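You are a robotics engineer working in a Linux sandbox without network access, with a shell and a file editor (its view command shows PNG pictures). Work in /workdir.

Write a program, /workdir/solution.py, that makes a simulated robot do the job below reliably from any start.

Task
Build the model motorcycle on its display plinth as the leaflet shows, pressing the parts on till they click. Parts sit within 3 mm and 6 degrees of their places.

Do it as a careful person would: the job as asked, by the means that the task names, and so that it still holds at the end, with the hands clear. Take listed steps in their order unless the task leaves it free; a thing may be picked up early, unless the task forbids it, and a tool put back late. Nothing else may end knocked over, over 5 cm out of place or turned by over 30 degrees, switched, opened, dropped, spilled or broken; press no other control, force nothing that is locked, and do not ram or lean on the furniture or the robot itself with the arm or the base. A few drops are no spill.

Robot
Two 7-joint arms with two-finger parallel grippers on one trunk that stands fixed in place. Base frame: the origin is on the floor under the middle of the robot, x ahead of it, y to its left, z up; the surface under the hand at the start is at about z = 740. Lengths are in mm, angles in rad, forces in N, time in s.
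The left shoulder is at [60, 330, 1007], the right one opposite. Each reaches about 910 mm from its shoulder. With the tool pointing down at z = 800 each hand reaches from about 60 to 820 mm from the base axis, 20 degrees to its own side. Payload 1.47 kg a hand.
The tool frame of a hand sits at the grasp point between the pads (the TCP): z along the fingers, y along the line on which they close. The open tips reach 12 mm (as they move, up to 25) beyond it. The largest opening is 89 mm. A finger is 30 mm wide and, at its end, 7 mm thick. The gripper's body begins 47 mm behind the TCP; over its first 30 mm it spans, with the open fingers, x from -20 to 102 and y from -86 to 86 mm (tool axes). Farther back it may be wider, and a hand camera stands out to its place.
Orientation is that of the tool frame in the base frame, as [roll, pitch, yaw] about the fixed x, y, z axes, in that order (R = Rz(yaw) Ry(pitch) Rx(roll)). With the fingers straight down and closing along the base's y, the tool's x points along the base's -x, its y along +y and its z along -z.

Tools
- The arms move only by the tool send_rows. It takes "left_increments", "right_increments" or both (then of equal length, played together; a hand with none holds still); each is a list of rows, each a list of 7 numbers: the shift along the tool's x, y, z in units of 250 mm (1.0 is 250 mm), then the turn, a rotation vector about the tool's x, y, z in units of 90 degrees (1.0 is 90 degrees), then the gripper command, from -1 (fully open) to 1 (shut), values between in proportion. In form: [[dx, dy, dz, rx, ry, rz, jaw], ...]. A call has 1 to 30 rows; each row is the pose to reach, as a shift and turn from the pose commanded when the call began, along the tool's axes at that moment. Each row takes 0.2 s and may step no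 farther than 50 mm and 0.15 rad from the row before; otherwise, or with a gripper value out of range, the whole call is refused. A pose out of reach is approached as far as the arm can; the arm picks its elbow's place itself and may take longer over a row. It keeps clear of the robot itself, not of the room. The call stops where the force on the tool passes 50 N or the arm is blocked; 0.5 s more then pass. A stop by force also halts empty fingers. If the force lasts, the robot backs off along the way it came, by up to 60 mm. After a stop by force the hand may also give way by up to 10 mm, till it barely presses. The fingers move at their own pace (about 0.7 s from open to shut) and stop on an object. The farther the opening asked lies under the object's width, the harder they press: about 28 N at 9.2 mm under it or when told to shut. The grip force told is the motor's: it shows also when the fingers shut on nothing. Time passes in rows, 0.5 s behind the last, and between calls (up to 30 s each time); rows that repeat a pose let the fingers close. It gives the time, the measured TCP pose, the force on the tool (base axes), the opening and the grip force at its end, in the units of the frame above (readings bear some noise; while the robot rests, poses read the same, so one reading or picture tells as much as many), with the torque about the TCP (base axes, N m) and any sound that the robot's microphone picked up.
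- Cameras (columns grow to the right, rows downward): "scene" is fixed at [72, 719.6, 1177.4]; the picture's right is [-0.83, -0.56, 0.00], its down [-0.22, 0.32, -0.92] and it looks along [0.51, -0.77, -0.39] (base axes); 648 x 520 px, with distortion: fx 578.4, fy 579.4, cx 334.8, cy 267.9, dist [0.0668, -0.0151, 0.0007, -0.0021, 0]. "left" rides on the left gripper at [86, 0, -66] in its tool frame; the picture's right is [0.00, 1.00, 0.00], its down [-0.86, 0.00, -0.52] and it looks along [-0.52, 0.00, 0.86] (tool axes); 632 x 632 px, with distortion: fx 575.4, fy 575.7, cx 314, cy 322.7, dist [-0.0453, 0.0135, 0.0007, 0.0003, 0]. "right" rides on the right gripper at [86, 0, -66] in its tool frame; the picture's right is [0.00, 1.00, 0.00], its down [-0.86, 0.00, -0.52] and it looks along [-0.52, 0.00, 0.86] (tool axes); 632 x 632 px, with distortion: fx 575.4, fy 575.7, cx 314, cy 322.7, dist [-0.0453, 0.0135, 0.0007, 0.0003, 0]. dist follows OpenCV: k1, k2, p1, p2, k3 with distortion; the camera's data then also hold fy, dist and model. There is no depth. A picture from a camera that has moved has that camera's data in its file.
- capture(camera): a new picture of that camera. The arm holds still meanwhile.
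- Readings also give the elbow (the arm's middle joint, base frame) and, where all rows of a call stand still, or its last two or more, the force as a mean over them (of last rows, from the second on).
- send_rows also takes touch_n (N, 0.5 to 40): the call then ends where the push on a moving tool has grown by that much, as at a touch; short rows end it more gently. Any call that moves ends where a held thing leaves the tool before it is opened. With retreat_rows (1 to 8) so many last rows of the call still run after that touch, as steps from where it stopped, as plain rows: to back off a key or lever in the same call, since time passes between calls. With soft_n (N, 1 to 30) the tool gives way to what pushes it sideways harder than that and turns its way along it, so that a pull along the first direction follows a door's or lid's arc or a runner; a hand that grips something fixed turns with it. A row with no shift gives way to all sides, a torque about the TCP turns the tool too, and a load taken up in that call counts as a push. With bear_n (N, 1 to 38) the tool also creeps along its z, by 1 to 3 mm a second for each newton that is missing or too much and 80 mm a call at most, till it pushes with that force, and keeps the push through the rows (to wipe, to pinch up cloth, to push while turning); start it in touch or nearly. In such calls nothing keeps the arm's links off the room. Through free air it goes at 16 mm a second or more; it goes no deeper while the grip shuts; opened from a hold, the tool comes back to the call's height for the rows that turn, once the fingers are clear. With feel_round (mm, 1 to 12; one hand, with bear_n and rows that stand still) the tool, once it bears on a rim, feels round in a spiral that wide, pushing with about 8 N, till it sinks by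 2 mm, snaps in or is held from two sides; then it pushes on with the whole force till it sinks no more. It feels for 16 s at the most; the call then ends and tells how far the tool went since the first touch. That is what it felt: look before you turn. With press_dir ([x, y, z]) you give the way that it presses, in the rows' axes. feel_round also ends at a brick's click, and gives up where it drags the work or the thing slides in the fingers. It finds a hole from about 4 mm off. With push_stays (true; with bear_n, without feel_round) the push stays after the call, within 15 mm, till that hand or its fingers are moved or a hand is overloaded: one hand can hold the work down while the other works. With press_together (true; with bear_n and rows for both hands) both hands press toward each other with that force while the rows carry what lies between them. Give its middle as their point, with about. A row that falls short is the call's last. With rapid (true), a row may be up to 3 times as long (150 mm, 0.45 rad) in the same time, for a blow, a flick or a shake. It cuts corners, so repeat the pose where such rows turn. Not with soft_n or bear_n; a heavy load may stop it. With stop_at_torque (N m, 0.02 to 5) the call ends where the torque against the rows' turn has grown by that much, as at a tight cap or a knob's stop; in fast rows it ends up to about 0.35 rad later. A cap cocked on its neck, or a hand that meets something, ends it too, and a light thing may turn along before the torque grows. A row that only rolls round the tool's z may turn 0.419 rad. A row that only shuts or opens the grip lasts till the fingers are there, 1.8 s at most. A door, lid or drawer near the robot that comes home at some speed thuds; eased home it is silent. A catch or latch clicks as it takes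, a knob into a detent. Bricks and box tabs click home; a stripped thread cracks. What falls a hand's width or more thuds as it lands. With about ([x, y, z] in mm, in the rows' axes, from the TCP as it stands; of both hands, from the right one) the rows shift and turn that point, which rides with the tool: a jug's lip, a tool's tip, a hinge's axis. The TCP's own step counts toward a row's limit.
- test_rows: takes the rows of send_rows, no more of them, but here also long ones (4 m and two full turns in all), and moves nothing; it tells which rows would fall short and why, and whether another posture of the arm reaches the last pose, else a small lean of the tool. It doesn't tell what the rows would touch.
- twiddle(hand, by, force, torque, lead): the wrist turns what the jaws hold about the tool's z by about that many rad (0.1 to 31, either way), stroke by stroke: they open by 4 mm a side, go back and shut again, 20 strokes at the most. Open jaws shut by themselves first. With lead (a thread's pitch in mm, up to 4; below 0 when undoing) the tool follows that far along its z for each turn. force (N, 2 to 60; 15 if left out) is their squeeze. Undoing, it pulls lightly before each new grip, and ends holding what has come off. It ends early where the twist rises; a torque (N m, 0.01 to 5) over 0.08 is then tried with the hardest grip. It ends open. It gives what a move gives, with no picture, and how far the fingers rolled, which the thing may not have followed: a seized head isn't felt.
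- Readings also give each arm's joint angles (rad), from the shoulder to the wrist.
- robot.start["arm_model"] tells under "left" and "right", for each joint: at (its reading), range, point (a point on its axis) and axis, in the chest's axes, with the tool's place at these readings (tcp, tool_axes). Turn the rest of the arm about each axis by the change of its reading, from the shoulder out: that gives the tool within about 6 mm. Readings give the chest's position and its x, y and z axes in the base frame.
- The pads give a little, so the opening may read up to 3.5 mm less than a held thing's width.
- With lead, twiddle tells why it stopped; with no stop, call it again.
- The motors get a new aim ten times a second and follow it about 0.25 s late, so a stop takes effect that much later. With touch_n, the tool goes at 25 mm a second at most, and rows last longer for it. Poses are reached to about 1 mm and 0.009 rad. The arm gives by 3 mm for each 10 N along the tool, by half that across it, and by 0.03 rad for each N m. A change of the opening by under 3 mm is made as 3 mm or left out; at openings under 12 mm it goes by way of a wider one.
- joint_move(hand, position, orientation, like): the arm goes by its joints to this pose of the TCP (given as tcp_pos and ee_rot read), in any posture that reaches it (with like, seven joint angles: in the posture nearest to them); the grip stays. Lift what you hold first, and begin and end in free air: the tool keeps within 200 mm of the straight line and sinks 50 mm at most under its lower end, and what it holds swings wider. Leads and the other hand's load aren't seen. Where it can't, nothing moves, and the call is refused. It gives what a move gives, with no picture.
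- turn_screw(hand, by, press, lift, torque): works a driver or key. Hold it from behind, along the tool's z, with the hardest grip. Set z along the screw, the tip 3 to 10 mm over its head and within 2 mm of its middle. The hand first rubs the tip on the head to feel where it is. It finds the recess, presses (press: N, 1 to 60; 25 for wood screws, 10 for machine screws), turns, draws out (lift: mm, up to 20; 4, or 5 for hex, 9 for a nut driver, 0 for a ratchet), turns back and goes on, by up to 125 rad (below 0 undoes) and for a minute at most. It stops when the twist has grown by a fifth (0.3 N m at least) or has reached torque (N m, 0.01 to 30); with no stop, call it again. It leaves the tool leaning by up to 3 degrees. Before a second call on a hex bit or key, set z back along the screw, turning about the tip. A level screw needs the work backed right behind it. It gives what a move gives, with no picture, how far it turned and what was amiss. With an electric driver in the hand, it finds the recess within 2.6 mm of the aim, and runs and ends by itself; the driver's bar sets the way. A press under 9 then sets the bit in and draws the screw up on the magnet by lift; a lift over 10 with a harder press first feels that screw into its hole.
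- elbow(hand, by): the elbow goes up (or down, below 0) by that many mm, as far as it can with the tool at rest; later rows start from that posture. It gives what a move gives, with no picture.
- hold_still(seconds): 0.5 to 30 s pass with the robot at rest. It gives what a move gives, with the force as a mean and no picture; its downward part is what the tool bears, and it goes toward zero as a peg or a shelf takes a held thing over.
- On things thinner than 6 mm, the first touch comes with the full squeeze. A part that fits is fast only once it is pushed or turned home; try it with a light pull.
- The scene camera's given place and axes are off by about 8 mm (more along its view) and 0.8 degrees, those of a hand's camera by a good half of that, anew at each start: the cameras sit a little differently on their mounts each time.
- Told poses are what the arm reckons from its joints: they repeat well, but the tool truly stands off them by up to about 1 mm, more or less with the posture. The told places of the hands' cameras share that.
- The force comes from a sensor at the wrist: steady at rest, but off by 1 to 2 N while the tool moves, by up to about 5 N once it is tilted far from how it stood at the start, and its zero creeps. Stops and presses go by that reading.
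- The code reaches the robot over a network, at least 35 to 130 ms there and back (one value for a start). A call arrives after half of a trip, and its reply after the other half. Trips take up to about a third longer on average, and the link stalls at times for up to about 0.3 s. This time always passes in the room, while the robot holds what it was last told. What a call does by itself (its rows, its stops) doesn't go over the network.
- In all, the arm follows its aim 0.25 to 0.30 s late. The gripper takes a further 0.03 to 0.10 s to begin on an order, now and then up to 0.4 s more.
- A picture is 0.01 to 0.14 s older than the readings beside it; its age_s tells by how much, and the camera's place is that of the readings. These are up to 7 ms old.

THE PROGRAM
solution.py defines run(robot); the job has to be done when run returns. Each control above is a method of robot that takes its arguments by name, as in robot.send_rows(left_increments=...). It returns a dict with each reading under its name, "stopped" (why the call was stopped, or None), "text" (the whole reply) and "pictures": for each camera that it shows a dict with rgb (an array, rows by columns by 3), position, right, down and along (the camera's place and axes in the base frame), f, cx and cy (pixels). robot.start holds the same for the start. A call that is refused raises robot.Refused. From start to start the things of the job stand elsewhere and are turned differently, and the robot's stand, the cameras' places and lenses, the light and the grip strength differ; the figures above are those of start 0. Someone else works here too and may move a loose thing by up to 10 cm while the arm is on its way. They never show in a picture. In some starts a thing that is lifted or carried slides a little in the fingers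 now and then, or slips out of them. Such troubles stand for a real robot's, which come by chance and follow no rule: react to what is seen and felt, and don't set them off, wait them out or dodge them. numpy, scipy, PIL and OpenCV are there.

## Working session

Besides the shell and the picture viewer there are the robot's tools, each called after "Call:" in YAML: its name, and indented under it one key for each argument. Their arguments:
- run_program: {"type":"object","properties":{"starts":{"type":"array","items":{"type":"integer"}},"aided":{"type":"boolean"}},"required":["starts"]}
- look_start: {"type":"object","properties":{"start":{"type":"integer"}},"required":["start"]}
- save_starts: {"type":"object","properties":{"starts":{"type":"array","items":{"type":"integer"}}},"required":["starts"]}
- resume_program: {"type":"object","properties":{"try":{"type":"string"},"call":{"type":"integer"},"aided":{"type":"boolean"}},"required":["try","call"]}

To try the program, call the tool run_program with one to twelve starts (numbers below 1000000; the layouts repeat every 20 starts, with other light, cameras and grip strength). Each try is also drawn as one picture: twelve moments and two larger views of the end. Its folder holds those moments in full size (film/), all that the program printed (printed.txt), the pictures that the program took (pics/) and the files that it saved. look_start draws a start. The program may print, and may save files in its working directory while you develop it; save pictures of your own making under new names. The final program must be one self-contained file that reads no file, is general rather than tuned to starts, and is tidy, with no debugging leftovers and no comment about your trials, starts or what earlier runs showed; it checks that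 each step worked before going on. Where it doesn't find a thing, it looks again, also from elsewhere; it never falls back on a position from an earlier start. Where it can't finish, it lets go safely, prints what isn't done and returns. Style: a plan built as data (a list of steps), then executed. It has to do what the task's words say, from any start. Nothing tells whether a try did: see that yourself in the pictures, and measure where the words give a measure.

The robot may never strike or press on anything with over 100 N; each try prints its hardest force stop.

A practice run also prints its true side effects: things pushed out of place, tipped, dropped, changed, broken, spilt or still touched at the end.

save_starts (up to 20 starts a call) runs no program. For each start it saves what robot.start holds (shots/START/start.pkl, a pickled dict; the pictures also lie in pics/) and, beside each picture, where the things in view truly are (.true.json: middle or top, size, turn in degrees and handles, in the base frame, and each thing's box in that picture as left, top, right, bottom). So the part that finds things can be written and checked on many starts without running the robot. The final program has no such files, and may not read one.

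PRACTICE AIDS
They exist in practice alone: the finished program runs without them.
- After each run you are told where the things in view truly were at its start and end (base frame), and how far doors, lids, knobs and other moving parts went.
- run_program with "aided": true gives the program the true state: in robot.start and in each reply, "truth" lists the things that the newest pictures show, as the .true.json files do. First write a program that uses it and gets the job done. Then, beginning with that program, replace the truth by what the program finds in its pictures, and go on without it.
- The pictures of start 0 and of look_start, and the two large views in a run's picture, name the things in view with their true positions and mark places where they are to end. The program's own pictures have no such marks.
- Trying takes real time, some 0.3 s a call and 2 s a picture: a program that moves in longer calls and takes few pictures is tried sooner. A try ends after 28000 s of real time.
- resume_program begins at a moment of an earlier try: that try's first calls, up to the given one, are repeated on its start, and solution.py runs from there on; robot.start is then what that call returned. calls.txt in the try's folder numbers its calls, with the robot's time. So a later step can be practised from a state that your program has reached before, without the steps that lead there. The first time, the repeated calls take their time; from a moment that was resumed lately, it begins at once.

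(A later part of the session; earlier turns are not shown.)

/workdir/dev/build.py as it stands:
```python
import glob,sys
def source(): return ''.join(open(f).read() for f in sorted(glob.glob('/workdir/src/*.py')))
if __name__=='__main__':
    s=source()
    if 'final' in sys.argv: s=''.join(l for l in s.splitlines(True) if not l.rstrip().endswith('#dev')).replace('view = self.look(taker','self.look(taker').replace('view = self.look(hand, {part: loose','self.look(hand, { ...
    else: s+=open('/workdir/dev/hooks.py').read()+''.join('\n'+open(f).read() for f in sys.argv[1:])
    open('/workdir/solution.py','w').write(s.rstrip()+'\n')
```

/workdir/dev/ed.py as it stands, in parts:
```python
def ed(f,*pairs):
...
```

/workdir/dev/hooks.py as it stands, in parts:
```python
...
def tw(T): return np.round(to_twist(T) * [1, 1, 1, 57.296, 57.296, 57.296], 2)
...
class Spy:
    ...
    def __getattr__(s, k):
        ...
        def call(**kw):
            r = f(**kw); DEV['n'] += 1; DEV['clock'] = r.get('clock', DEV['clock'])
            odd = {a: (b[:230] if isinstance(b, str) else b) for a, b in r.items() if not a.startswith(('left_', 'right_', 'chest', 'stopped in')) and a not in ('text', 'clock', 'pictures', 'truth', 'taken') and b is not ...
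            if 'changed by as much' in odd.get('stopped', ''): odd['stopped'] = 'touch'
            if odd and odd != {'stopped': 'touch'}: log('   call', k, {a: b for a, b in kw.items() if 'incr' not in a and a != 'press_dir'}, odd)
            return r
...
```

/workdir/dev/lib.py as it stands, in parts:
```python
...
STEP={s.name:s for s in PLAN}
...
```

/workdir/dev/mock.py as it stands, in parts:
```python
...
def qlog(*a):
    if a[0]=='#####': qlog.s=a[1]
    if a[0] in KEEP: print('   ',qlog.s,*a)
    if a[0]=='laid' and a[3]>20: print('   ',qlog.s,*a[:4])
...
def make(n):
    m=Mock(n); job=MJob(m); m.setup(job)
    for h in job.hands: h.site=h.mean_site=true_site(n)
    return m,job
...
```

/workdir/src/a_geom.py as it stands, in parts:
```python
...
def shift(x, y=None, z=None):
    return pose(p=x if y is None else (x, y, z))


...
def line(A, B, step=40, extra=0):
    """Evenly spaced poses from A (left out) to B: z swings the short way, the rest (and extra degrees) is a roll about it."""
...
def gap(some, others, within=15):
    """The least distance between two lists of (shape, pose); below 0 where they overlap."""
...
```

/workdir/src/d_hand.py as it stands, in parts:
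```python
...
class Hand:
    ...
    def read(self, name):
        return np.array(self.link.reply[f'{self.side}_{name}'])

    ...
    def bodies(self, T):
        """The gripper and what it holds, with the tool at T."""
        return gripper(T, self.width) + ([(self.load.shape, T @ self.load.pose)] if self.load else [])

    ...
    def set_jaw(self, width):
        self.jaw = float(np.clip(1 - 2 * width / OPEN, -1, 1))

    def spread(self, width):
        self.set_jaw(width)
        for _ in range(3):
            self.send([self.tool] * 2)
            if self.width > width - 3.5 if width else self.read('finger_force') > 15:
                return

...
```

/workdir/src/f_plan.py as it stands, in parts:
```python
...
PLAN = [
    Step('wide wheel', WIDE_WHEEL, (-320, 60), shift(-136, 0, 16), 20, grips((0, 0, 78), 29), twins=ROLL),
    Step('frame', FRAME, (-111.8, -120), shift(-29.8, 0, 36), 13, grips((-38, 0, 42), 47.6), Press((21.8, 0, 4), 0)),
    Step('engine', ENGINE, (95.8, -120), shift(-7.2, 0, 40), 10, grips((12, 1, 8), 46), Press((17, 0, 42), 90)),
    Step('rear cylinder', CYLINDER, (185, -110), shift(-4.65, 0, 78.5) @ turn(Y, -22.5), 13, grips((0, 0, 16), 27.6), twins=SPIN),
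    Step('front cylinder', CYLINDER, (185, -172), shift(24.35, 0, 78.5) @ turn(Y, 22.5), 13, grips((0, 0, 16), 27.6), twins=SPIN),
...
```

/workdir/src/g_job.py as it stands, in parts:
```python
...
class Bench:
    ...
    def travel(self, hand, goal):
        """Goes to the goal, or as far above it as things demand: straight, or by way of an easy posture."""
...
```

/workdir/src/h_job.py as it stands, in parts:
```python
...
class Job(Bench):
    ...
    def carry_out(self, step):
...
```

```bash
cd /workdir && cat dev/mock.py dev/mock2.py dev/lib.py dev/ed.py dev/ev.sh dev/v.py
```

```text
from lib import *
class Mock:
    """kinematics only: checks rows, reach and collisions"""
    class Refused(Exception): pass
    def __init__(s,n):
        s.start=Fake(n).start; s.r=dict(s.start); s.t=0; s.worst=[]
    def setup(s,job): s.job=job
    def put(s,h,T,q): s.r.update({h.side+'_tcp_pos':T[:3,3],h.side+'_ee_rot':Rotation.from_matrix(T[:3,:3]).as_euler('xyz'),h.side+'_joint angles':q})
    def send_rows(s,**kw):
        job=s.job; s.r=dict(s.r,stopped=None); s.r.pop('heard',0)
        for h in job.hands:
            rows=kw.get(h.side+'_increments')
            if not rows: continue
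            assert len(rows)<=30; P=T0=h.told; q=h.read('joint angles')
            for row in rows:
                T=T0@from_twist(np.array(row[:6])*np.repeat([250,np.pi/2],3)); d,a=apart(P,T); assert d<=50 and a<=8.59,(d,a); P=T
                q2=s.walk(h,T,q)
                if q2 is None: print('  !! short',h.side,tw(inv(h.site)@T)); break
                q=q2; s.put(h,T,q); U=inv(h.site)@T
                s.t+=max(0.2,d/25) if 'touch_n' in kw else 0.2
                if d>6:
                    ob=job.scene.obstacles()+job.scene.floors+gripper(h.other.tool,h.other.width)
                    g=gap(h.bodies(U),ob+(h.other.bodies(h.other.tool)[5:] if h.other.load is not h.load else []))
                    if g<0.5 and abs(U[0,3]+126.65)>0.1: print('  !! gap',round(g,1),h.side,tw(U),'step',round(d))
            w=(1-rows[-1][6])*OPEN/2
            if w<1: w=h.width if h.load else getattr(s,'expect',0)
            s.r[h.side+'_width']=w; s.r[h.side+'_finger_force']=28
            if kw.get('touch_n')==4: s.r['stopped']='touch'
        s.t+=0.6; s.r['clock']=s.t; return s.r
    def walk(s,h,T,q):
        q=h.follow([inv(h.site)@T],q)
        return None if q is None or abs(q[6])>3.1 else q
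    def test_rows(s,**kw):
        (k,rows),=kw.items(); assert len(rows)<=30; h=s.job.hands[k[0]=='r']; P=T0=h.told; q=h.read('joint angles')
        for row in rows:
            T=T0@from_twist(np.array(row[:6])*np.repeat([250,np.pi/2],3))
            for U in line(P,T,51):
                q=s.walk(h,U,q)
                if q is None: s.why=tw(inv(h.site)@U); return dict(text='fall short')
            P=T
        return dict(text='ok')
    def joint_move(s,hand,position,orientation,like=None):
        h=s.job.hands[hand=='right']; T=pose(Rotation.from_euler('xyz',orientation).as_matrix(),position)
        s.r=dict(s.r,stopped=None); s.put(h,T,np.array(like)); return s.r
class MJob(Job):
    def look(s,hand,free,view=0):
        for t in s.scene.things: t.score,t.seen=0.8,100
    def press(s,hand,down,zero,limit):
        if limit>20: s.link.sounds.append('snap'); return ['snap']
        return []
    def grasp(s,hand,part,grip):
        s.link.robot.expect=grip.width; Job.grasp(s,hand,part,grip); s.link.robot.expect=0
    def release(s,hand,*a):
        if hand.load.hand is hand: hand.go(hand.tool@shift(0,0,-3))
        return Job.release(s,hand,*a)
KEEP=('TROUBLE','handover','swing')
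import lib
def qlog(*a):
    if a[0]=='#####': qlog.s=a[1]
    if a[0] in KEEP: print('   ',qlog.s,*a)
    if a[0]=='laid' and a[3]>20: print('   ',qlog.s,*a[:4])
lib.log=qlog
def make(n):
    m=Mock(n); job=MJob(m); m.setup(job)
    for h in job.hands: h.site=h.mean_site=true_site(n)
    return m,job
if __name__=='__main__':
  for n in map(int,sys.argv[1:]):
    m,job=make(n); t=time.time(); print('layout',n,tw(true_site(n))[[0,1,5]])
    for s in PLAN:
        t0=m.t; qlog.s=s.name
        try: job.carry_out(s)
        except Trouble as e: print('FAILED',s.name,e); break
        if m.t-t0>50: print('   ^',s.name,round(m.t-t0))
    job.finish(); print('  time',round(m.t),'cpu',round(time.time()-t))
from mock import *
import mock
def trial(n,name,k,yaw,xy):
    m,job=make(n); t=time.time(); ev=[]
    def ql(*a):
        if a[0] in ('TROUBLE',): ev.append('T:'+str(a[1]))
        if a[0] in ('handover','swing'): ev.append(a[0][0]+a[1][0])
        if a[0]=='laid': ev.append(f'pick{a[1][0]}{a[3]:.0f}')
    lib.log=ql
    for s in PLAN:
        p=job.parts[s.name]
        if s.name==name: break
        p.pose,p.base=s.seat,job.scene.plinth
    R=turn(Z,yaw)@([np.eye(4)]+p.shape.rests(p.twins))[k]
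    p.pose=shift(*(np.array(xy)-apply(R,p.shape.middle)[:2]),-apply(R,p.shape.vertices)[:,2].min())@R
    def loc(th): th.known=True
    job.locate=loc
    try: job.carry_out(s); r='ok'
    except Trouble as e: r='FAILED'
    print(n,name,k,np.round(R[2,:3],1),yaw,xy,r,' '.join(ev)[:230],'t',round(m.t),'cpu',round(time.time()-t),flush=True)
if __name__=='__main__':
    rng=np.random.default_rng(int(sys.argv[1]))
    for name in sys.argv[2:]:
        s=STEP[name]; sh=Shape(s.solids)
        for k in range(1,len(sh.rests(s.twins))+1):
            xy=(int(rng.uniform(-100,150)),int(rng.uniform(-170,-130))) if PLAN.index(s)>9 else (-100,-130) if PLAN.index(s)>5 else (40,-120)
            trial(int(rng.integers(20)),name,k,int(rng.uniform(0,360)),xy)
import sys,glob,time,pickle,os,json; sys.path.insert(0,'/workdir/dev')
for _f in sorted(glob.glob('/workdir/src/*.py'))+['/workdir/dev/hooks.py']: exec(compile(open(_f).read(),_f,'exec'))
import vis
DEV['out']=sys.stdout; DEV['quiet']=True
STEP={s.name:s for s in PLAN}
class Fake:
    Refused=KeyError
    def __init__(s,n): s.start=pickle.load(open(f'/workdir/shots/{n}/start.pkl','rb'))
def truth(n):
    T={}
    for f in glob.glob(f'/workdir/shots/{n}/pics/*.true.json'):
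        d=json.load(open(f)); d=d if isinstance(d,list) else d.get('things',d)
        for t in d: T[t['name']]=t
    return T
def true_site(n):
    f=truth(n%20)['main frame']; return shift(*f['centre'][:2],746)@turn(Z,f['yaw'])@shift(111.8,123,0)
def ed(f,*pairs):
    p='/workdir/src/'+f+'.py' if '/' not in f else f; s=open(p).read()
    for a,b in zip(pairs[::2],pairs[1::2]):
        if isinstance(a,tuple):
            i=s.index(a[0]); j=s.index(a[1],i+1) if a[1] else len(s); s=s[:i]+b+s[j:]
        else:
            assert s.count(a)==1,(s.count(a),a); s=s.replace(a,b)
    open(p,'w').write(s)
#!/bin/bash
# notable events of runs
for d in "$@"; do echo "=== $d"; grep -a "TROUBLE\|swing\|handover\|recognise\|slid?\|pop\|offered\|call .*stopped\|thud\|NOTE" $d/log.txt | cut -c1-${W:-190} | head -${N:-30}; done
from lib import *
def find(run,k):
    return glob.glob(f'/workdir/runs/{run}/s{int(k):03d}_*.pkl')[0]
def show(items,zoom=1,box=None,cols=2,raw=False):
    ims=[]; job=None
    for run,k,*which in items:
        job,views=load(find(run,k),job=job)
        for i,v in enumerate(views):
            if which and i not in which: continue
            im=overlay(job.scene,v,zoom,box); cv2.putText(im,f'{run[4:]} {os.path.basename(find(run,k))[1:-4]}',(4,14),0,0.45,(0,255,255),1); ims.append(im)
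    vis.mosaic(ims,cols)
if __name__=='__main__':
    a=sys.argv[1:]; zoom=float(os.environ.get('Z',1)); box=eval(os.environ.get('B','None')); items=[]
    for x in a:
        if '_' in x: run=x
        else: items.append((run,*map(int,x.split(','))))
    show(items,zoom,box,int(os.environ.get('C',2)))
def crop(job,v,part,size=320,pad=1.15,lines=True):
    T=job.scene.in_view(v).get(part)
    if T is None: return None
    uv=v.project(apply(T,part.shape.vertices)); c=(uv.min(0)+uv.max(0))/2; r=np.ptp(uv,axis=0).max()/2*pad
    if not v.inside(c): return None
    box=(c[0]-r,c[1]-r,c[0]+r,c[1]+r)
    if lines: return overlay(job.scene,v,size/(2*r),box)
    th=job.scene.things; job.scene.things=[]; im=overlay(job.scene,v,size/(2*r),box); job.scene.things=th; return im
```

```bash
cd /workdir/dev && nproc && free -g && python - <<'E'
from ed import ed
ed('/workdir/dev/hooks.py',"            odd = {a:","            if k == 'test_rows': return r\n            odd = {a:")
E
head -c 1500 ../runs/018_start1/calls.txt; grep -c test_rows ../runs/*/calls.txt | grep -v ':0'; cat ../runs/018_start1/printed.txt
```

```text
2
               total        used        free      shared  buff/cache   available
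Mem:               3           0           3           0           0           3
Swap:              0           0           0
1 4.4 s send_rows
2 7.6 s send_rows
3 7.7 s capture
4 9.8 s send_rows
5 9.8 s capture
6 13.2 s send_rows
7 13.2 s capture
8 16.0 s send_rows
9 16.1 s capture
10 18.0 s send_rows
11 18.1 s capture
12 21.0 s send_rows
13 24.5 s send_rows
14 24.5 s capture
15 26.6 s send_rows
16 26.7 s capture
17 30.0 s send_rows
18 30.1 s capture
19 32.9 s send_rows
20 32.9 s capture
21 34.9 s send_rows
22 35.0 s capture
23 38.9 s send_rows
24 39.0 s capture
25 40.0 s send_rows
26 42.0 s send_rows
27 43.2 s send_rows
28 44.5 s send_rows
29 46.5 s send_rows
30 46.6 s capture
31 47.5 s send_rows
32 47.5 s capture
33 48.4 s send_rows
34 50.7 s send_rows
35 51.7 s send_rows
36 52.7 s send_rows
37 53.7 s send_rows
38 54.9 s send_rows
39 56.4 s send_rows
40 56.4 s capture
41 60.5 s send_rows
42 65.0 s send_rows
43 67.0 s send_rows
44 67.0 s capture
45 68.1 s send_rows
46 69.9 s send_rows
47 71.7 s send_rows
48 72.9 s send_rows
49 75.0 s send_rows
50 75.0 s capture
51 76.8 s send_rows
52 76.8 s capture
53 77.7 s send_rows
54 79.5 s send_rows
55 80.5 s send_rows
56 81.5 s send_rows
57 82.5 s send_rows
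58 83.5 s send_rows
59 84.5 s send_rows
60 85.5 s send_rows
61 87.2 s send_rows
62 88.6 s send_rows
63 88.6 s capture
64 91.4 s send_rows
65 91.5 s capture
66 92.6 s send_rows
67 94.6 s send_rows
68 96.4 s send_rows
69 97.6 s send_rows
70 99.9 s send_rows
71 99.9 s capture
72 101.9 s send_rows
73 101.9 s capture
74 102.8 s send_rows
75 104.5 s send_rows
76 105.5 s send_rows
77 106.5 s send_rows
78 107.5 s../runs/005_start1/calls.txt:1
../runs/007_start1/calls.txt:1
../runs/017_start1/calls.txt:3
../runs/017_start3/calls.txt:3
../runs/017_start4/calls.txt:3
The motorcycle is built.
```

```bash
cd /workdir/dev && cat > t.py <<'E'
from mock import *
m,job=make(1)
for s in PLAN:
    p=job.parts[s.name]; p.pose,p.base=s.seat,job.scene.plinth
    if s.name=='tank': break
orig=job.route
def route(hand,goal):
    r=orig(hand,goal)
    if r is None:
        print('fail',hand.side,tw(hand.tool),tw(goal),hand.read('joint angles'),getattr(m,'why',None), 'other',tw(hand.other.tool))
        for extra in (0,360,-360):
            print([round(gap(hand.bodies(shift(0,0,0)@T),hand.other.bodies(hand.other.tool))) for T in line(hand.tool,goal,40,extra)])
    return r
job.route=route
for n in ('narrow wheel','fork','lamp','handlebar'):
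    qlog.s=n; job.carry_out(STEP[n])
E
python t.py
```

```text
fail left [-567.58 -161.3   260.    118.17 -135.78   -0.  ] [-76.     0.   185.26 127.28 127.28   0.  ] [-0.87 -0.6   0.42  2.42  0.24  1.29  2.48] None other [  70.2     0.    190.26 -127.28 -127.28   -0.  ]
[15, 15, 15, 15, 15, 15, 15, 15, 15, 15, 15, 15, 15, 15, 15, 15, 15, 15, 15, 15, 15, 5]
[15, 15, 15, 15, 15, 15, 15, 15, 15, 15, 15, 15, 15, 15, 15, 15, 15, 15, 15, 15, 15, 15, 15, 15, 15, 15, 15, 15, 15, 15, 15, 15, 15, 15, 15, 15, 15, 15, 15, 15, 15, 15, 15, 15, 15, 15, 15, 15, 15, 15, 15, 15, 15, 15, 15, 15, 15, 15, 15, 15, 15, 15, 15, 15, 15, 12, 5]
[15, 15, 15, 15, 15, 15, 15, 15, 15, 15, 15, 15, 15, 15, 15, 15, 15, 15, 15, 15, 15, 15, 15, 5]
    fork swing left [-76.     0.   185.26 127.28 127.28   0.  ] False
```

```bash
cd /workdir/dev && python - <<'E'
from ed import ed
ed('h_job',"""                hand.set_jaw(0)
                self.travel(hand, T @ shift(0, 0, -30))
                hand.spread(0)
""","""                hand.spread(0)
                self.travel(hand, T @ shift(0, 0, -30))
""")
E
(timeout 500 python mock2.py 1 fork backbone 'narrow wheel' 'wide wheel' 'rear cylinder' > /tmp/m1.txt 2>&1 &  timeout 500 python mock2.py 2 lamp handlebar 'right pannier' 'pillion pad' tank saddle > /tmp/m2.txt 2>&1; wait); cat /tmp/m1.txt /tmp/m2.txt | cut -c1-220
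```

```text
0 fork 1 [-0.1  1.  -0.1] 341 (27, -131) ok pickr18 hr t 75 cpu 3
2 fork 2 [-0.1 -1.  -0.1] 297 (-22, -153) ok pickr19 hr t 79 cpu 3
1 fork 3 [-0.6  0.  -0.8] 271 (2, -148) ok pickr5 hr t 85 cpu 3
0 fork 4 [-0.5 -0.5 -0.7] 283 (34, -156) ok pickr5 hr t 76 cpu 3
19 fork 5 [-0.5  0.5 -0.7] 145 (-24, -151) ok pickr10 hr t 78 cpu 3
2 fork 6 [0.9 0.  0.5] 270 (-49, -159) ok pickr180 t 55 cpu 2
2 fork 7 [0.7 0.7 0.4] 346 (-29, -150) ok pickl20 hl t 73 cpu 3
19 fork 8 [ 0.7 -0.7  0.4] 99 (81, -148) ok pickr6 hr t 74 cpu 3
8 fork 9 [-0.8  0.   0.6] 41 (-59, -131) ok pickr90 t 55 cpu 2
10 backbone 1 [-0.  1. -0.] 224 (-100, -130) ok pickr58 hr t 58 cpu 4
9 backbone 2 [-0. -1. -0.] 220 (-100, -130) ok pickr15 hr hl t 79 cpu 7
15 backbone 3 [-0.2  0.   1. ] 330 (-100, -130) ok pickr20 t 25 cpu 1
8 backbone 4 [ 0.2 -0.7 -0.6] 190 (-100, -130) FAILED  t 0 cpu 2
0 backbone 5 [ 0.2  0.7 -0.6] 165 (-100, -130) ok pickl79 hl t 47 cpu 3
7 backbone 6 [-0.1  0.5  0.8] 230 (-100, -130) ok pickr8 t 18 cpu 3
1 backbone 7 [-0.1 -0.5  0.8] 306 (-100, -130) ok pickr8 t 31 cpu 3
  !! gap -3.6 left [ -85.52 -129.81   42.84  104.87 -115.15  -27.16] step 8
4 backbone 8 [ 0.3  0.5 -0.8] 93 (-100, -130) ok pickl22 hl hr t 65 cpu 6
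11 backbone 9 [ 0.3 -0.5 -0.8] 302 (-100, -130) ok pickl32 hl hr t 75 cpu 8
11 backbone 10 [ 0.3  0.1 -0.9] 183 (-100, -130) ok pickl13 hl hr t 65 cpu 5
  !! short right [  73.48 -148.81  157.08   14.07  -96.57  -17.74]
10 backbone 11 [-0.9  0.  -0.3] 271 (-100, -130) ok pickr8 hr hl t 82 cpu 7
1 narrow wheel 1 [-0.1 -1.   0.2] 283 (-63, -137) ok pickr49 hr hl t 81 cpu 4
13 narrow wheel 2 [0.3 0.  0.9] 68 (-52, -137) ok pickr0 t 29 cpu 1
  !! gap -14.5 left [  41.32 -111.31   73.92  150.47  -76.05    5.49] step 8
  !! gap -11.5 left [  41.32 -111.31   82.25  150.47  -76.05    5.49] step 8
  !! gap -3.5 left [  41.32 -111.31   90.58  150.47  -76.05    5.49] step 8
  !! gap -11.8 left [  41.32 -111.31  123.11  150.47  -76.05    5.49] step 33
9 wide wheel 1 [-0.1 -1.   0.1] 307 (40, -120) ok pickl51 hl t 45 cpu 2
  !! gap -14.5 right [  42.08 -122.48  111.24  -74.63 -160.04   -2.44] step 8
  !! gap -12.5 right [  42.08 -122.48  119.57  -74.63 -160.04   -2.44] step 8
  !! gap -6.2 right [  42.08 -122.48  127.9   -74.63 -160.04   -2.44] step 8
1 wide wheel 2 [-0.4  0.   0.9] 310 (40, -120) ok pickr0 t 32 cpu 1
16 rear cylinder 1 [-0.8  0.6  0.1] 169 (40, -120) ok pickr19 hr t 65 cpu 11
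17 rear cylinder 2 [ 0.  0. -1.] 98 (40, -120) ok pickr7 hr hl hr t 103 cpu 19
18 rear cylinder 3 [0. 0. 1.] 232 (40, -120) ok pickl20 t 20 cpu 1
8 lamp 1 [0.4 0.9 0.2] 33 (-34, -158) FAILED pickr7 t 19 cpu 5
16 lamp 2 [ 0.4 -0.9  0.2] 67 (50, -140) FAILED pickr7 t 22 cpu 6
4 lamp 3 [0.7 0.7 0.1] 202 (-86, -159) FAILED pickr6 t 31 cpu 5
13 lamp 4 [ 0.7 -0.7  0.1] 240 (-62, -152) FAILED pickr6 t 17 cpu 5
18 lamp 5 [ 0.4  0.9 -0.1] 245 (5, -144) FAILED pickr6 t 32 cpu 6
19 lamp 6 [ 0.4 -0.9 -0.1] 124 (-2, -162) FAILED pickr6 t 25 cpu 5
17 lamp 7 [0.1 0.9 0.3] 114 (27, -134) ok pickr7 hr hl t 93 cpu 6
15 lamp 8 [ 0.1 -0.9  0.3] 249 (131, -151) ok pickr7 hr hl t 104 cpu 7
19 lamp 9 [0.9 0.4 0.1] 318 (-73, -165) FAILED pickl7 t 15 cpu 5
4 lamp 10 [ 0.9 -0.4  0.1] 231 (69, -136) FAILED pickr9 t 26 cpu 4
15 lamp 11 [-1.  0.  0.] 310 (1, -149) FAILED pickr5 hr hl hr sl sl sl t 92 cpu 11
11 lamp 12 [ 0.7 -0.6 -0.3] 220 (9, -134) FAILED pickr9 t 18 cpu 5
1 lamp 13 [ 0.7  0.6 -0.3] 122 (107, -150) FAILED pickr10 t 32 cpu 5
13 lamp 14 [ 0.9 -0.4 -0.2] 36 (30, -161) FAILED pickr9 t 22 cpu 5
11 lamp 15 [ 0.9  0.4 -0.2] 323 (-90, -141) FAILED pickr10 t 17 cpu 5
9 lamp 16 [ 0.4 -0.7 -0.6] 350 (108, -154) FAILED pickr10 t 36 cpu 4
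15 lamp 17 [ 0.4  0.7 -0.6] 70 (48, -139) FAILED pickr10 t 27 cpu 4
8 lamp 18 [1.  0.  0.2] 217 (-57, -162) FAILED pickr6 t 22 cpu 5
17 lamp 19 [-1.   0.2  0.2] 35 (-71, -169) ok pickl34 hl t 63 cpu 3
16 lamp 20 [-1.  -0.2  0.2] 223 (12, -150) ok pickl13 hl t 65 cpu 3
16 lamp 21 [ 0.7 -0.4 -0.5] 206 (26, -132) FAILED pickr6 t 22 cpu 5
15 lamp 22 [ 0.7  0.4 -0.5] 347 (54, -149) FAILED pickr6 t 17 cpu 5
19 lamp 23 [ 0.9 -0.2 -0.4] 15 (-43, -142) FAILED pickr6 t 19 cpu 5
11 lamp 24 [ 0.9  0.2 -0.4] 282 (-25, -132) FAILED pickr6 t 17 cpu 4
9 lamp 25 [ 0.7 -0.1 -0.7] 297 (-96, -158) FAILED pickr7 hr hl hr sl sl sl t 103 cpu 9
0 lamp 26 [ 0.4 -0.4 -0.9] 353 (-72, -167) ok pickl34 hl t 81 cpu 4
4 lamp 27 [ 0.4  0.4 -0.9] 140 (11, -157) FAILED pickr11 hr hl hr sl sl sl t 101 cpu 9
0 lamp 28 [0. 0. 1.] 2 (-8, -149) ok pickr48 t 57 cpu 2
15 handlebar 1 [-1.   0.  -0.3] 108 (-63, -161) ok pickr58 hr sl sr sr sr t 92 cpu 3
8 handlebar 2 [0.7 0.  0.8] 327 (53, -158) FAILED  t 0 cpu 1
13 handlebar 3 [ 0.7  0.  -0.7] 202 (140, -167) ok pickr29 hr hl t 88 cpu 4
4 handlebar 4 [ 0.  0. -1.] 66 (92, -167) ok pickr27 hr hl t 106 cpu 3
19 right pannier 1 [ 0. -1.  0.] 312 (14, -143) ok pickl6 hl t 42 cpu 3
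18 right pannier 2 [ 0.  0. -1.] 351 (98, -167) ok pickl8 hl sr t 58 cpu 3
2 right pannier 3 [ 0.  -0.3 -1. ] 223 (53, -166) ok pickr4 hr hl t 75 cpu 5
5 right pannier 4 [0. 0. 1.] 289 (-3, -152) ok pickl20 t 33 cpu 1
11 right pannier 5 [ 0.  -0.4  0.9] 146 (106, -148) ok pickl20 t 25 cpu 1
  !! short right [ 137.11 -187.56  220.32  101.92  -89.18  -73.09]
15 right pannier 6 [1. 0. 0.] 348 (143, -145) ok pickl5 hl hr t 67 cpu 8
12 right pannier 7 [1.  0.3 0. ] 256 (-89, -134) ok pickl13 hl sr t 49 cpu 4
11 right pannier 8 [-1.   0.3  0. ] 104 (-51, -148) ok pickl13 hl t 60 cpu 4
0 pillion pad 1 [0. 0. 1.] 241 (-73, -169) ok pickl20 t 23 cpu 1
18 pillion pad 2 [ 0.  0. -1.] 167 (-48, -159) ok pickl11 hl sr t 56 cpu 2
2 pillion pad 3 [ 0.   1.  -0.3] 339 (104, -165) ok pickr4 hr t 59 cpu 2
19 pillion pad 4 [0. 1. 0.] 129 (-38, -144) ok pickr5 hr t 60 cpu 2
14 pillion pad 5 [-1.  0.  0.] 211 (74, -166) ok pickl5 hl hr t 77 cpu 6
9 tank 1 [ 0.  0. -1.] 225 (-100, -130) ok pickr6 hr hl t 74 cpu 4
7 tank 2 [0. 0. 1.] 320 (-100, -130) ok pickr20 t 24 cpu 1
13 saddle 1 [ 0.  0. -1.] 86 (-100, -130) ok pickl7 hl sr t 58 cpu 3
17 saddle 2 [0. 0. 1.] 140 (-100, -130) ok pickl20 t 18 cpu 1
3 saddle 3 [-0.5 -0.9  0. ] 204 (-100, -130) ok pickr9 hr hl t 80 cpu 4
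0 saddle 4 [-0.5  0.9  0. ] 255 (-100, -130) ok pickl9 hl hr t 74 cpu 5
```

```bash
cd /workdir && python dev/build.py && python -c "
import ast;ast.parse(open('solution.py').read())" && python -m pyflakes solution.py 2>/dev/null | head
```

```text
(no output)
```

Call:
run_program:
  starts: [0,2,7,8,3,19]

```text
start 0: the program ran to its end; ended at 618 s after 653 calls; force stops 0; side effects: bike cylinder0 on the floor; picture: runs/019_start0/film.png
truly, at the start (base frame, mm): wide wheel middle [680.0, 328.0, 799.0], turned -84.0 degrees; narrow wheel middle [751.0, -308.0, 799.0], turned -84.0 degrees; finned cylinder middle [502.0, -491.0, 753.0], turned -172.0 degrees; finned cylinder middle [505.0, -199.0, 765.0], turned -84.0 degrees; pillion pad middle [476.0, 265.0, 752.0], turned -84.0 degrees; leather pannier middle [402.0, 353.0, 764.0], turned -84.0 degrees; leather pannier middle [413.0, 258.0, 764.0], turned -84.0 degrees; main frame middle [521.0, 101.0, 796.0], turned -84.0 degrees; engine block middle [548.0, -104.0, 771.0], turned -84.0 degrees; twin exhaust middle [440.0, 72.0, 778.0], turned -84.0 degrees; frame backbone middle [609.0, -341.0, 785.0], turned -84.0 degrees; rear fender middle [565.0, 320.0, 776.0], turned -84.0 degrees; painted tank middle [461.0, -102.0, 760.0], turned -84.0 degrees; rider saddle middle [465.0, 364.0, 752.0], turned -84.0 degrees; front fork middle [682.0, -346.0, 807.0], turned -84.0 degrees; round headlamp middle [502.0, -285.0, 771.0], turned -84.0 degrees
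truly, at the end (base frame, mm): wide wheel middle [641.0, 139.0, 815.0], turned -84.0 degrees; narrow wheel middle [751.0, -308.0, 799.0], turned -84.0 degrees; finned cylinder middle [505.0, -199.0, 765.0], turned -84.0 degrees; pillion pad middle [476.0, 265.0, 752.0], turned -84.0 degrees; leather pannier middle [402.0, 353.0, 764.0], turned -84.0 degrees; leather pannier middle [413.0, 258.0, 764.0], turned -84.0 degrees; main frame middle [650.0, 33.0, 832.0], turned -84.0 degrees; engine block middle [656.0, 12.0, 812.0], turned -84.0 degrees; twin exhaust middle [438.0, 72.0, 778.0], turned -76.0 degrees; frame backbone middle [609.0, -341.0, 785.0], turned -84.0 degrees; rear fender middle [565.0, 320.0, 776.0], turned -84.0 degrees; painted tank middle [461.0, -102.0, 760.0], turned -84.0 degrees; rider saddle middle [465.0, 364.0, 752.0], turned -84.0 degrees; front fork middle [682.0, -346.0, 807.0], turned -84.0 degrees; round headlamp middle [502.0, -285.0, 771.0], turned -84.0 degrees; pullback handlebar middle [518.0, -387.0, 778.0], turned -84.0 degrees
Not done: there is no way to take the rear cylinder; the rear cylinder is not on; the front cylinder is not on; the exhaust is not on; the backbone is not on; the fender is not on; the saddle is not on; the tank is not on; the narrow wheel is not on; the fork is not on; the lamp is not on; the handlebar is not on; the right pannier is not on; the left pannier is not on; the pillion pad is not on

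start 2: the program ran to its end; ended at 793 s after 693 calls; force stops 0; side effects: none; picture: runs/019_start2/film.png
truly, at the start (base frame, mm): wide wheel middle [662.0, 174.0, 799.0], turned -93.0 degrees; narrow wheel middle [623.0, -465.0, 799.0], turned -93.0 degrees; finned cylinder middle [462.0, -319.0, 765.0], turned -93.0 degrees; finned cylinder middle [400.0, -316.0, 765.0], turned -93.0 degrees; pillion pad middle [450.0, 147.0, 752.0], turned -93.0 degrees; leather pannier middle [393.0, 246.0, 764.0], turned -93.0 degrees; leather pannier middle [387.0, 151.0, 764.0], turned -93.0 degrees; main frame middle [467.0, -22.0, 796.0], turned -93.0 degrees; engine block middle [458.0, -229.0, 771.0], turned -93.0 degrees; twin exhaust middle [382.0, -38.0, 778.0], turned -93.0 degrees; frame backbone middle [477.0, -474.0, 785.0], turned -93.0 degrees; rear fender middle [547.0, 185.0, 776.0], turned -93.0 degrees; painted tank middle [373.0, -213.0, 760.0], turned -93.0 degrees; rider saddle middle [456.0, 246.0, 752.0], turned -93.0 degrees; front fork middle [529.0, -484.0, 767.0], turned 26.0 degrees; round headlamp middle [382.0, -400.0, 771.0], turned -93.0 degrees
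truly, at the end (base frame, mm): wide wheel middle [592.0, -6.0, 815.0], turned -94.0 degrees; narrow wheel middle [575.0, -279.0, 815.0], turned -94.0 degrees; finned cylinder middle [584.0, -130.0, 843.0], turned -95.0 degrees; finned cylinder middle [582.0, -174.0, 843.0], turned -97.0 degrees; pillion pad middle [450.0, 147.0, 752.0], turned -93.0 degrees; leather pannier middle [429.0, -13.0, 764.0], turned 75.0 degrees; leather pannier middle [387.0, 151.0, 764.0], turned -93.0 degrees; main frame middle [582.0, -112.0, 832.0], turned -93.0 degrees; engine block middle [585.0, -134.0, 812.0], turned -94.0 degrees; twin exhaust middle [557.0, -98.0, 818.0], turned -93.0 degrees; frame backbone middle [583.0, -153.0, 886.0], turned -93.0 degrees; rear fender middle [592.0, -8.0, 853.0], turned -93.0 degrees; painted tank middle [582.0, -164.0, 898.0], turned -93.0 degrees; rider saddle middle [588.0, -76.0, 871.0], turned -94.0 degrees; front fork middle [576.0, -267.0, 865.0], turned -94.0 degrees; round headlamp middle [577.0, -254.0, 903.0], turned -94.0 degrees
Not done: the right pannier is not offered as it should be; the right pannier is not on; the left pannier is not on; the pillion pad is not on

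start 7: the program ran to its end; ended at 668 s after 580 calls; force stops 0; side effects: none; picture: runs/019_start7/film.png
truly, at the start (base frame, mm): wide wheel middle [596.0, 321.0, 799.0], turned -86.0 degrees; narrow wheel middle [642.0, -318.0, 799.0], turned -86.0 degrees; finned cylinder middle [463.0, -195.0, 765.0], turned -86.0 degrees; finned cylinder middle [401.0, -200.0, 765.0], turned -86.0 degrees; pillion pad middle [389.0, 266.0, 752.0], turned -86.0 degrees; leather pannier middle [320.0, 356.0, 764.0], turned -86.0 degrees; leather pannier middle [327.0, 261.0, 764.0], turned -86.0 degrees; main frame middle [428.0, 100.0, 796.0], turned -86.0 degrees; engine block middle [447.0, -106.0, 771.0], turned -86.0 degrees; twin exhaust middle [347.0, 74.0, 778.0], turned -86.0 degrees; frame backbone middle [499.0, -346.0, 785.0], turned -86.0 degrees; rear fender middle [481.0, 317.0, 776.0], turned -86.0 degrees; painted tank middle [361.0, -101.0, 760.0], turned -86.0 degrees; rider saddle middle [382.0, 364.0, 752.0], turned -86.0 degrees; front fork middle [596.0, -381.0, 774.0], turned -69.0 degrees; round headlamp middle [394.0, -285.0, 771.0], turned -86.0 degrees
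truly, at the end (base frame, mm): wide wheel middle [550.0, 132.0, 815.0], turned -86.0 degrees; narrow wheel middle [570.0, -139.0, 815.0], turned -86.0 degrees; finned cylinder middle [559.0, 8.0, 843.0], turned -85.0 degrees; finned cylinder middle [563.0, -36.0, 843.0], turned -89.0 degrees; pillion pad middle [551.0, 123.0, 883.0], turned -85.0 degrees; leather pannier middle [510.0, 133.0, 844.0], turned -85.0 degrees; leather pannier middle [589.0, 139.0, 844.0], turned -85.0 degrees; main frame middle [555.0, 26.0, 832.0], turned -86.0 degrees; engine block middle [561.0, 4.0, 812.0], turned -86.0 degrees; twin exhaust middle [528.0, 36.0, 818.0], turned -86.0 degrees; frame backbone middle [561.0, -15.0, 886.0], turned -86.0 degrees; rear fender middle [550.0, 130.0, 853.0], turned -86.0 degrees; painted tank middle [562.0, -26.0, 898.0], turned -85.0 degrees; rider saddle middle [555.0, 62.0, 871.0], turned -85.0 degrees; front fork middle [570.0, -129.0, 865.0], turned -85.0 degrees
The motorcycle is built.

start 8: the program ran to its end; ended at 379 s after 331 calls; force stops 0; side effects: none; picture: runs/019_start8/film.png
truly, at the start (base frame, mm): wide wheel middle [626.0, 376.0, 799.0], turned -85.0 degrees; narrow wheel middle [685.0, -261.0, 799.0], turned -85.0 degrees; finned cylinder middle [504.0, -142.0, 765.0], turned -85.0 degrees; finned cylinder middle [442.0, -148.0, 765.0], turned -85.0 degrees; pillion pad middle [420.0, 317.0, 752.0], turned -85.0 degrees; leather pannier middle [349.0, 406.0, 764.0], turned -85.0 degrees; leather pannier middle [358.0, 311.0, 764.0], turned -85.0 degrees; main frame middle [463.0, 152.0, 796.0], turned -85.0 degrees; engine block middle [486.0, -53.0, 771.0], turned -85.0 degrees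; twin exhaust middle [382.0, 124.0, 778.0], turned -85.0 degrees; frame backbone middle [569.0, -351.0, 753.0], turned 92.0 degrees; rear fender middle [511.0, 370.0, 776.0], turned -85.0 degrees; painted tank middle [400.0, -51.0, 760.0], turned -85.0 degrees; rider saddle middle [411.0, 416.0, 752.0], turned -85.0 degrees; front fork middle [616.0, -298.0, 807.0], turned -85.0 degrees; round headlamp middle [437.0, -234.0, 771.0], turned -85.0 degrees
truly, at the end (base frame, mm): wide wheel middle [583.0, 188.0, 815.0], turned -85.0 degrees; narrow wheel middle [685.0, -261.0, 799.0], turned -85.0 degrees; finned cylinder middle [595.0, 64.0, 843.0], turned -84.0 degrees; finned cylinder middle [599.0, 20.0, 843.0], turned -84.0 degrees; pillion pad middle [420.0, 317.0, 752.0], turned -85.0 degrees; leather pannier middle [349.0, 406.0, 764.0], turned -85.0 degrees; leather pannier middle [358.0, 311.0, 764.0], turned -85.0 degrees; main frame middle [590.0, 82.0, 832.0], turned -85.0 degrees; engine block middle [596.0, 60.0, 812.0], turned -85.0 degrees; twin exhaust middle [562.0, 92.0, 818.0], turned -85.0 degrees; frame backbone middle [413.0, 38.0, 754.0], turned 177.0 degrees; rear fender middle [511.0, 370.0, 776.0], turned -85.0 degrees; painted tank middle [400.0, -51.0, 760.0], turned -85.0 degrees; rider saddle middle [411.0, 416.0, 752.0], turned -85.0 degrees; front fork middle [617.0, -297.0, 807.0], turned -83.0 degrees; round headlamp middle [437.0, -234.0, 771.0], turned -85.0 degrees
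Not done: the backbone is not offered as it should be; the backbone is not on; the fender is not on; the saddle is not on; the tank is not on; the narrow wheel is not on; the fork is not on; the lamp is not on; the handlebar is not on; the right pannier is not on; the left pannier is not on; the pillion pad is not on

start 3: the program ran to its end; ended at 1267 s after 890 calls; force stops 1, the hardest at 50 N; side effects: none; picture: runs/019_start3/film.png
truly, at the start (base frame, mm): wide wheel middle [671.0, 138.0, 799.0], turned -92.0 degrees; narrow wheel middle [643.0, -501.0, 799.0], turned -92.0 degrees; finned cylinder middle [479.0, -359.0, 765.0], turned -92.0 degrees; finned cylinder middle [417.0, -356.0, 765.0], turned -92.0 degrees; pillion pad middle [460.0, 107.0, 752.0], turned -92.0 degrees; leather pannier middle [401.0, 205.0, 764.0], turned -92.0 degrees; leather pannier middle [397.0, 110.0, 764.0], turned -92.0 degrees; main frame middle [479.0, -62.0, 796.0], turned -92.0 degrees; engine block middle [474.0, -269.0, 771.0], turned -92.0 degrees; twin exhaust middle [395.0, -78.0, 778.0], turned -92.0 degrees; frame backbone middle [498.0, -513.0, 785.0], turned -92.0 degrees; rear fender middle [556.0, 147.0, 776.0], turned -92.0 degrees; painted tank middle [389.0, -254.0, 760.0], turned -92.0 degrees; rider saddle middle [464.0, 206.0, 752.0], turned -92.0 degrees; front fork middle [569.0, -528.0, 807.0], turned -92.0 degrees; round headlamp middle [401.0, -440.0, 771.0], turned -92.0 degrees
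truly, at the end (base frame, mm): wide wheel middle [603.0, -45.0, 815.0], turned -92.0 degrees; narrow wheel middle [591.0, -316.0, 815.0], turned -92.0 degrees; finned cylinder middle [598.0, -168.0, 843.0], turned -95.0 degrees; finned cylinder middle [596.0, -213.0, 843.0], turned -89.0 degrees; pillion pad middle [460.0, 107.0, 752.0], turned -93.0 degrees; leather pannier middle [443.0, -33.0, 764.0], turned -92.0 degrees; leather pannier middle [397.0, 110.0, 764.0], turned -93.0 degrees; main frame middle [596.0, -151.0, 832.0], turned -92.0 degrees; engine block middle [599.0, -172.0, 812.0], turned -92.0 degrees; twin exhaust middle [570.0, -137.0, 818.0], turned -92.0 degrees; frame backbone middle [597.0, -191.0, 886.0], turned -92.0 degrees; rear fender middle [603.0, -47.0, 854.0], turned -92.0 degrees; painted tank middle [597.0, -202.0, 898.0], turned -92.0 degrees; rider saddle middle [600.0, -114.0, 871.0], turned -92.0 degrees; front fork middle [593.0, -305.0, 865.0], turned -93.0 degrees; round headlamp middle [593.0, -293.0, 903.0], turned -91.0 degrees
Not done: the right pannier has slid too far in the fingers; the fender was not heard to click; the right pannier is not on; the left pannier is not on; the pillion pad is not on

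start 19: the program ran to its end; ended at 706 s after 620 calls; force stops 0; side effects: none; picture: runs/019_start19/film.png
truly, at the start (base frame, mm): wide wheel middle [660.0, 171.0, 799.0], turned -95.0 degrees; narrow wheel middle [606.0, -467.0, 799.0], turned -95.0 degrees; finned cylinder middle [448.0, -318.0, 765.0], turned -95.0 degrees; finned cylinder middle [386.0, -313.0, 765.0], turned -95.0 degrees; pillion pad middle [447.0, 149.0, 752.0], turned -95.0 degrees; leather pannier middle [393.0, 249.0, 764.0], turned -95.0 degrees; leather pannier middle [385.0, 154.0, 764.0], turned -95.0 degrees; main frame middle [460.0, -21.0, 796.0], turned -95.0 degrees; engine block middle [447.0, -228.0, 771.0], turned -95.0 degrees; twin exhaust middle [375.0, -34.0, 778.0], turned -95.0 degrees; frame backbone middle [460.0, -473.0, 785.0], turned -95.0 degrees; rear fender middle [546.0, 185.0, 776.0], turned -95.0 degrees; painted tank middle [362.0, -210.0, 760.0], turned -95.0 degrees; rider saddle middle [456.0, 263.0, 752.0], turned 178.0 degrees; front fork middle [531.0, -491.0, 807.0], turned -95.0 degrees; round headlamp middle [366.0, -396.0, 771.0], turned -95.0 degrees
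truly, at the end (base frame, mm): wide wheel middle [585.0, -8.0, 815.0], turned -95.0 degrees; narrow wheel middle [562.0, -279.0, 815.0], turned -95.0 degrees; finned cylinder middle [575.0, -131.0, 843.0], turned -95.0 degrees; finned cylinder middle [571.0, -176.0, 843.0], turned -60.0 degrees; pillion pad middle [585.0, -17.0, 883.0], turned -95.0 degrees; leather pannier middle [545.0, 0.0, 844.0], turned -95.0 degrees; leather pannier middle [625.0, -8.0, 844.0], turned -95.0 degrees; main frame middle [573.0, -113.0, 832.0], turned -95.0 degrees; engine block middle [575.0, -135.0, 812.0], turned -95.0 degrees; twin exhaust middle [548.0, -99.0, 818.0], turned -95.0 degrees; rear fender middle [585.0, -10.0, 853.0], turned -95.0 degrees; painted tank middle [572.0, -165.0, 898.0], turned -95.0 degrees; rider saddle middle [579.0, -78.0, 871.0], turned -95.0 degrees; front fork middle [564.0, -268.0, 865.0], turned -95.0 degrees; round headlamp middle [565.0, -256.0, 903.0], turned -94.0 degrees; pullback handlebar middle [568.0, -214.0, 941.0], turned -94.0 degrees
The motorcycle is built.
```

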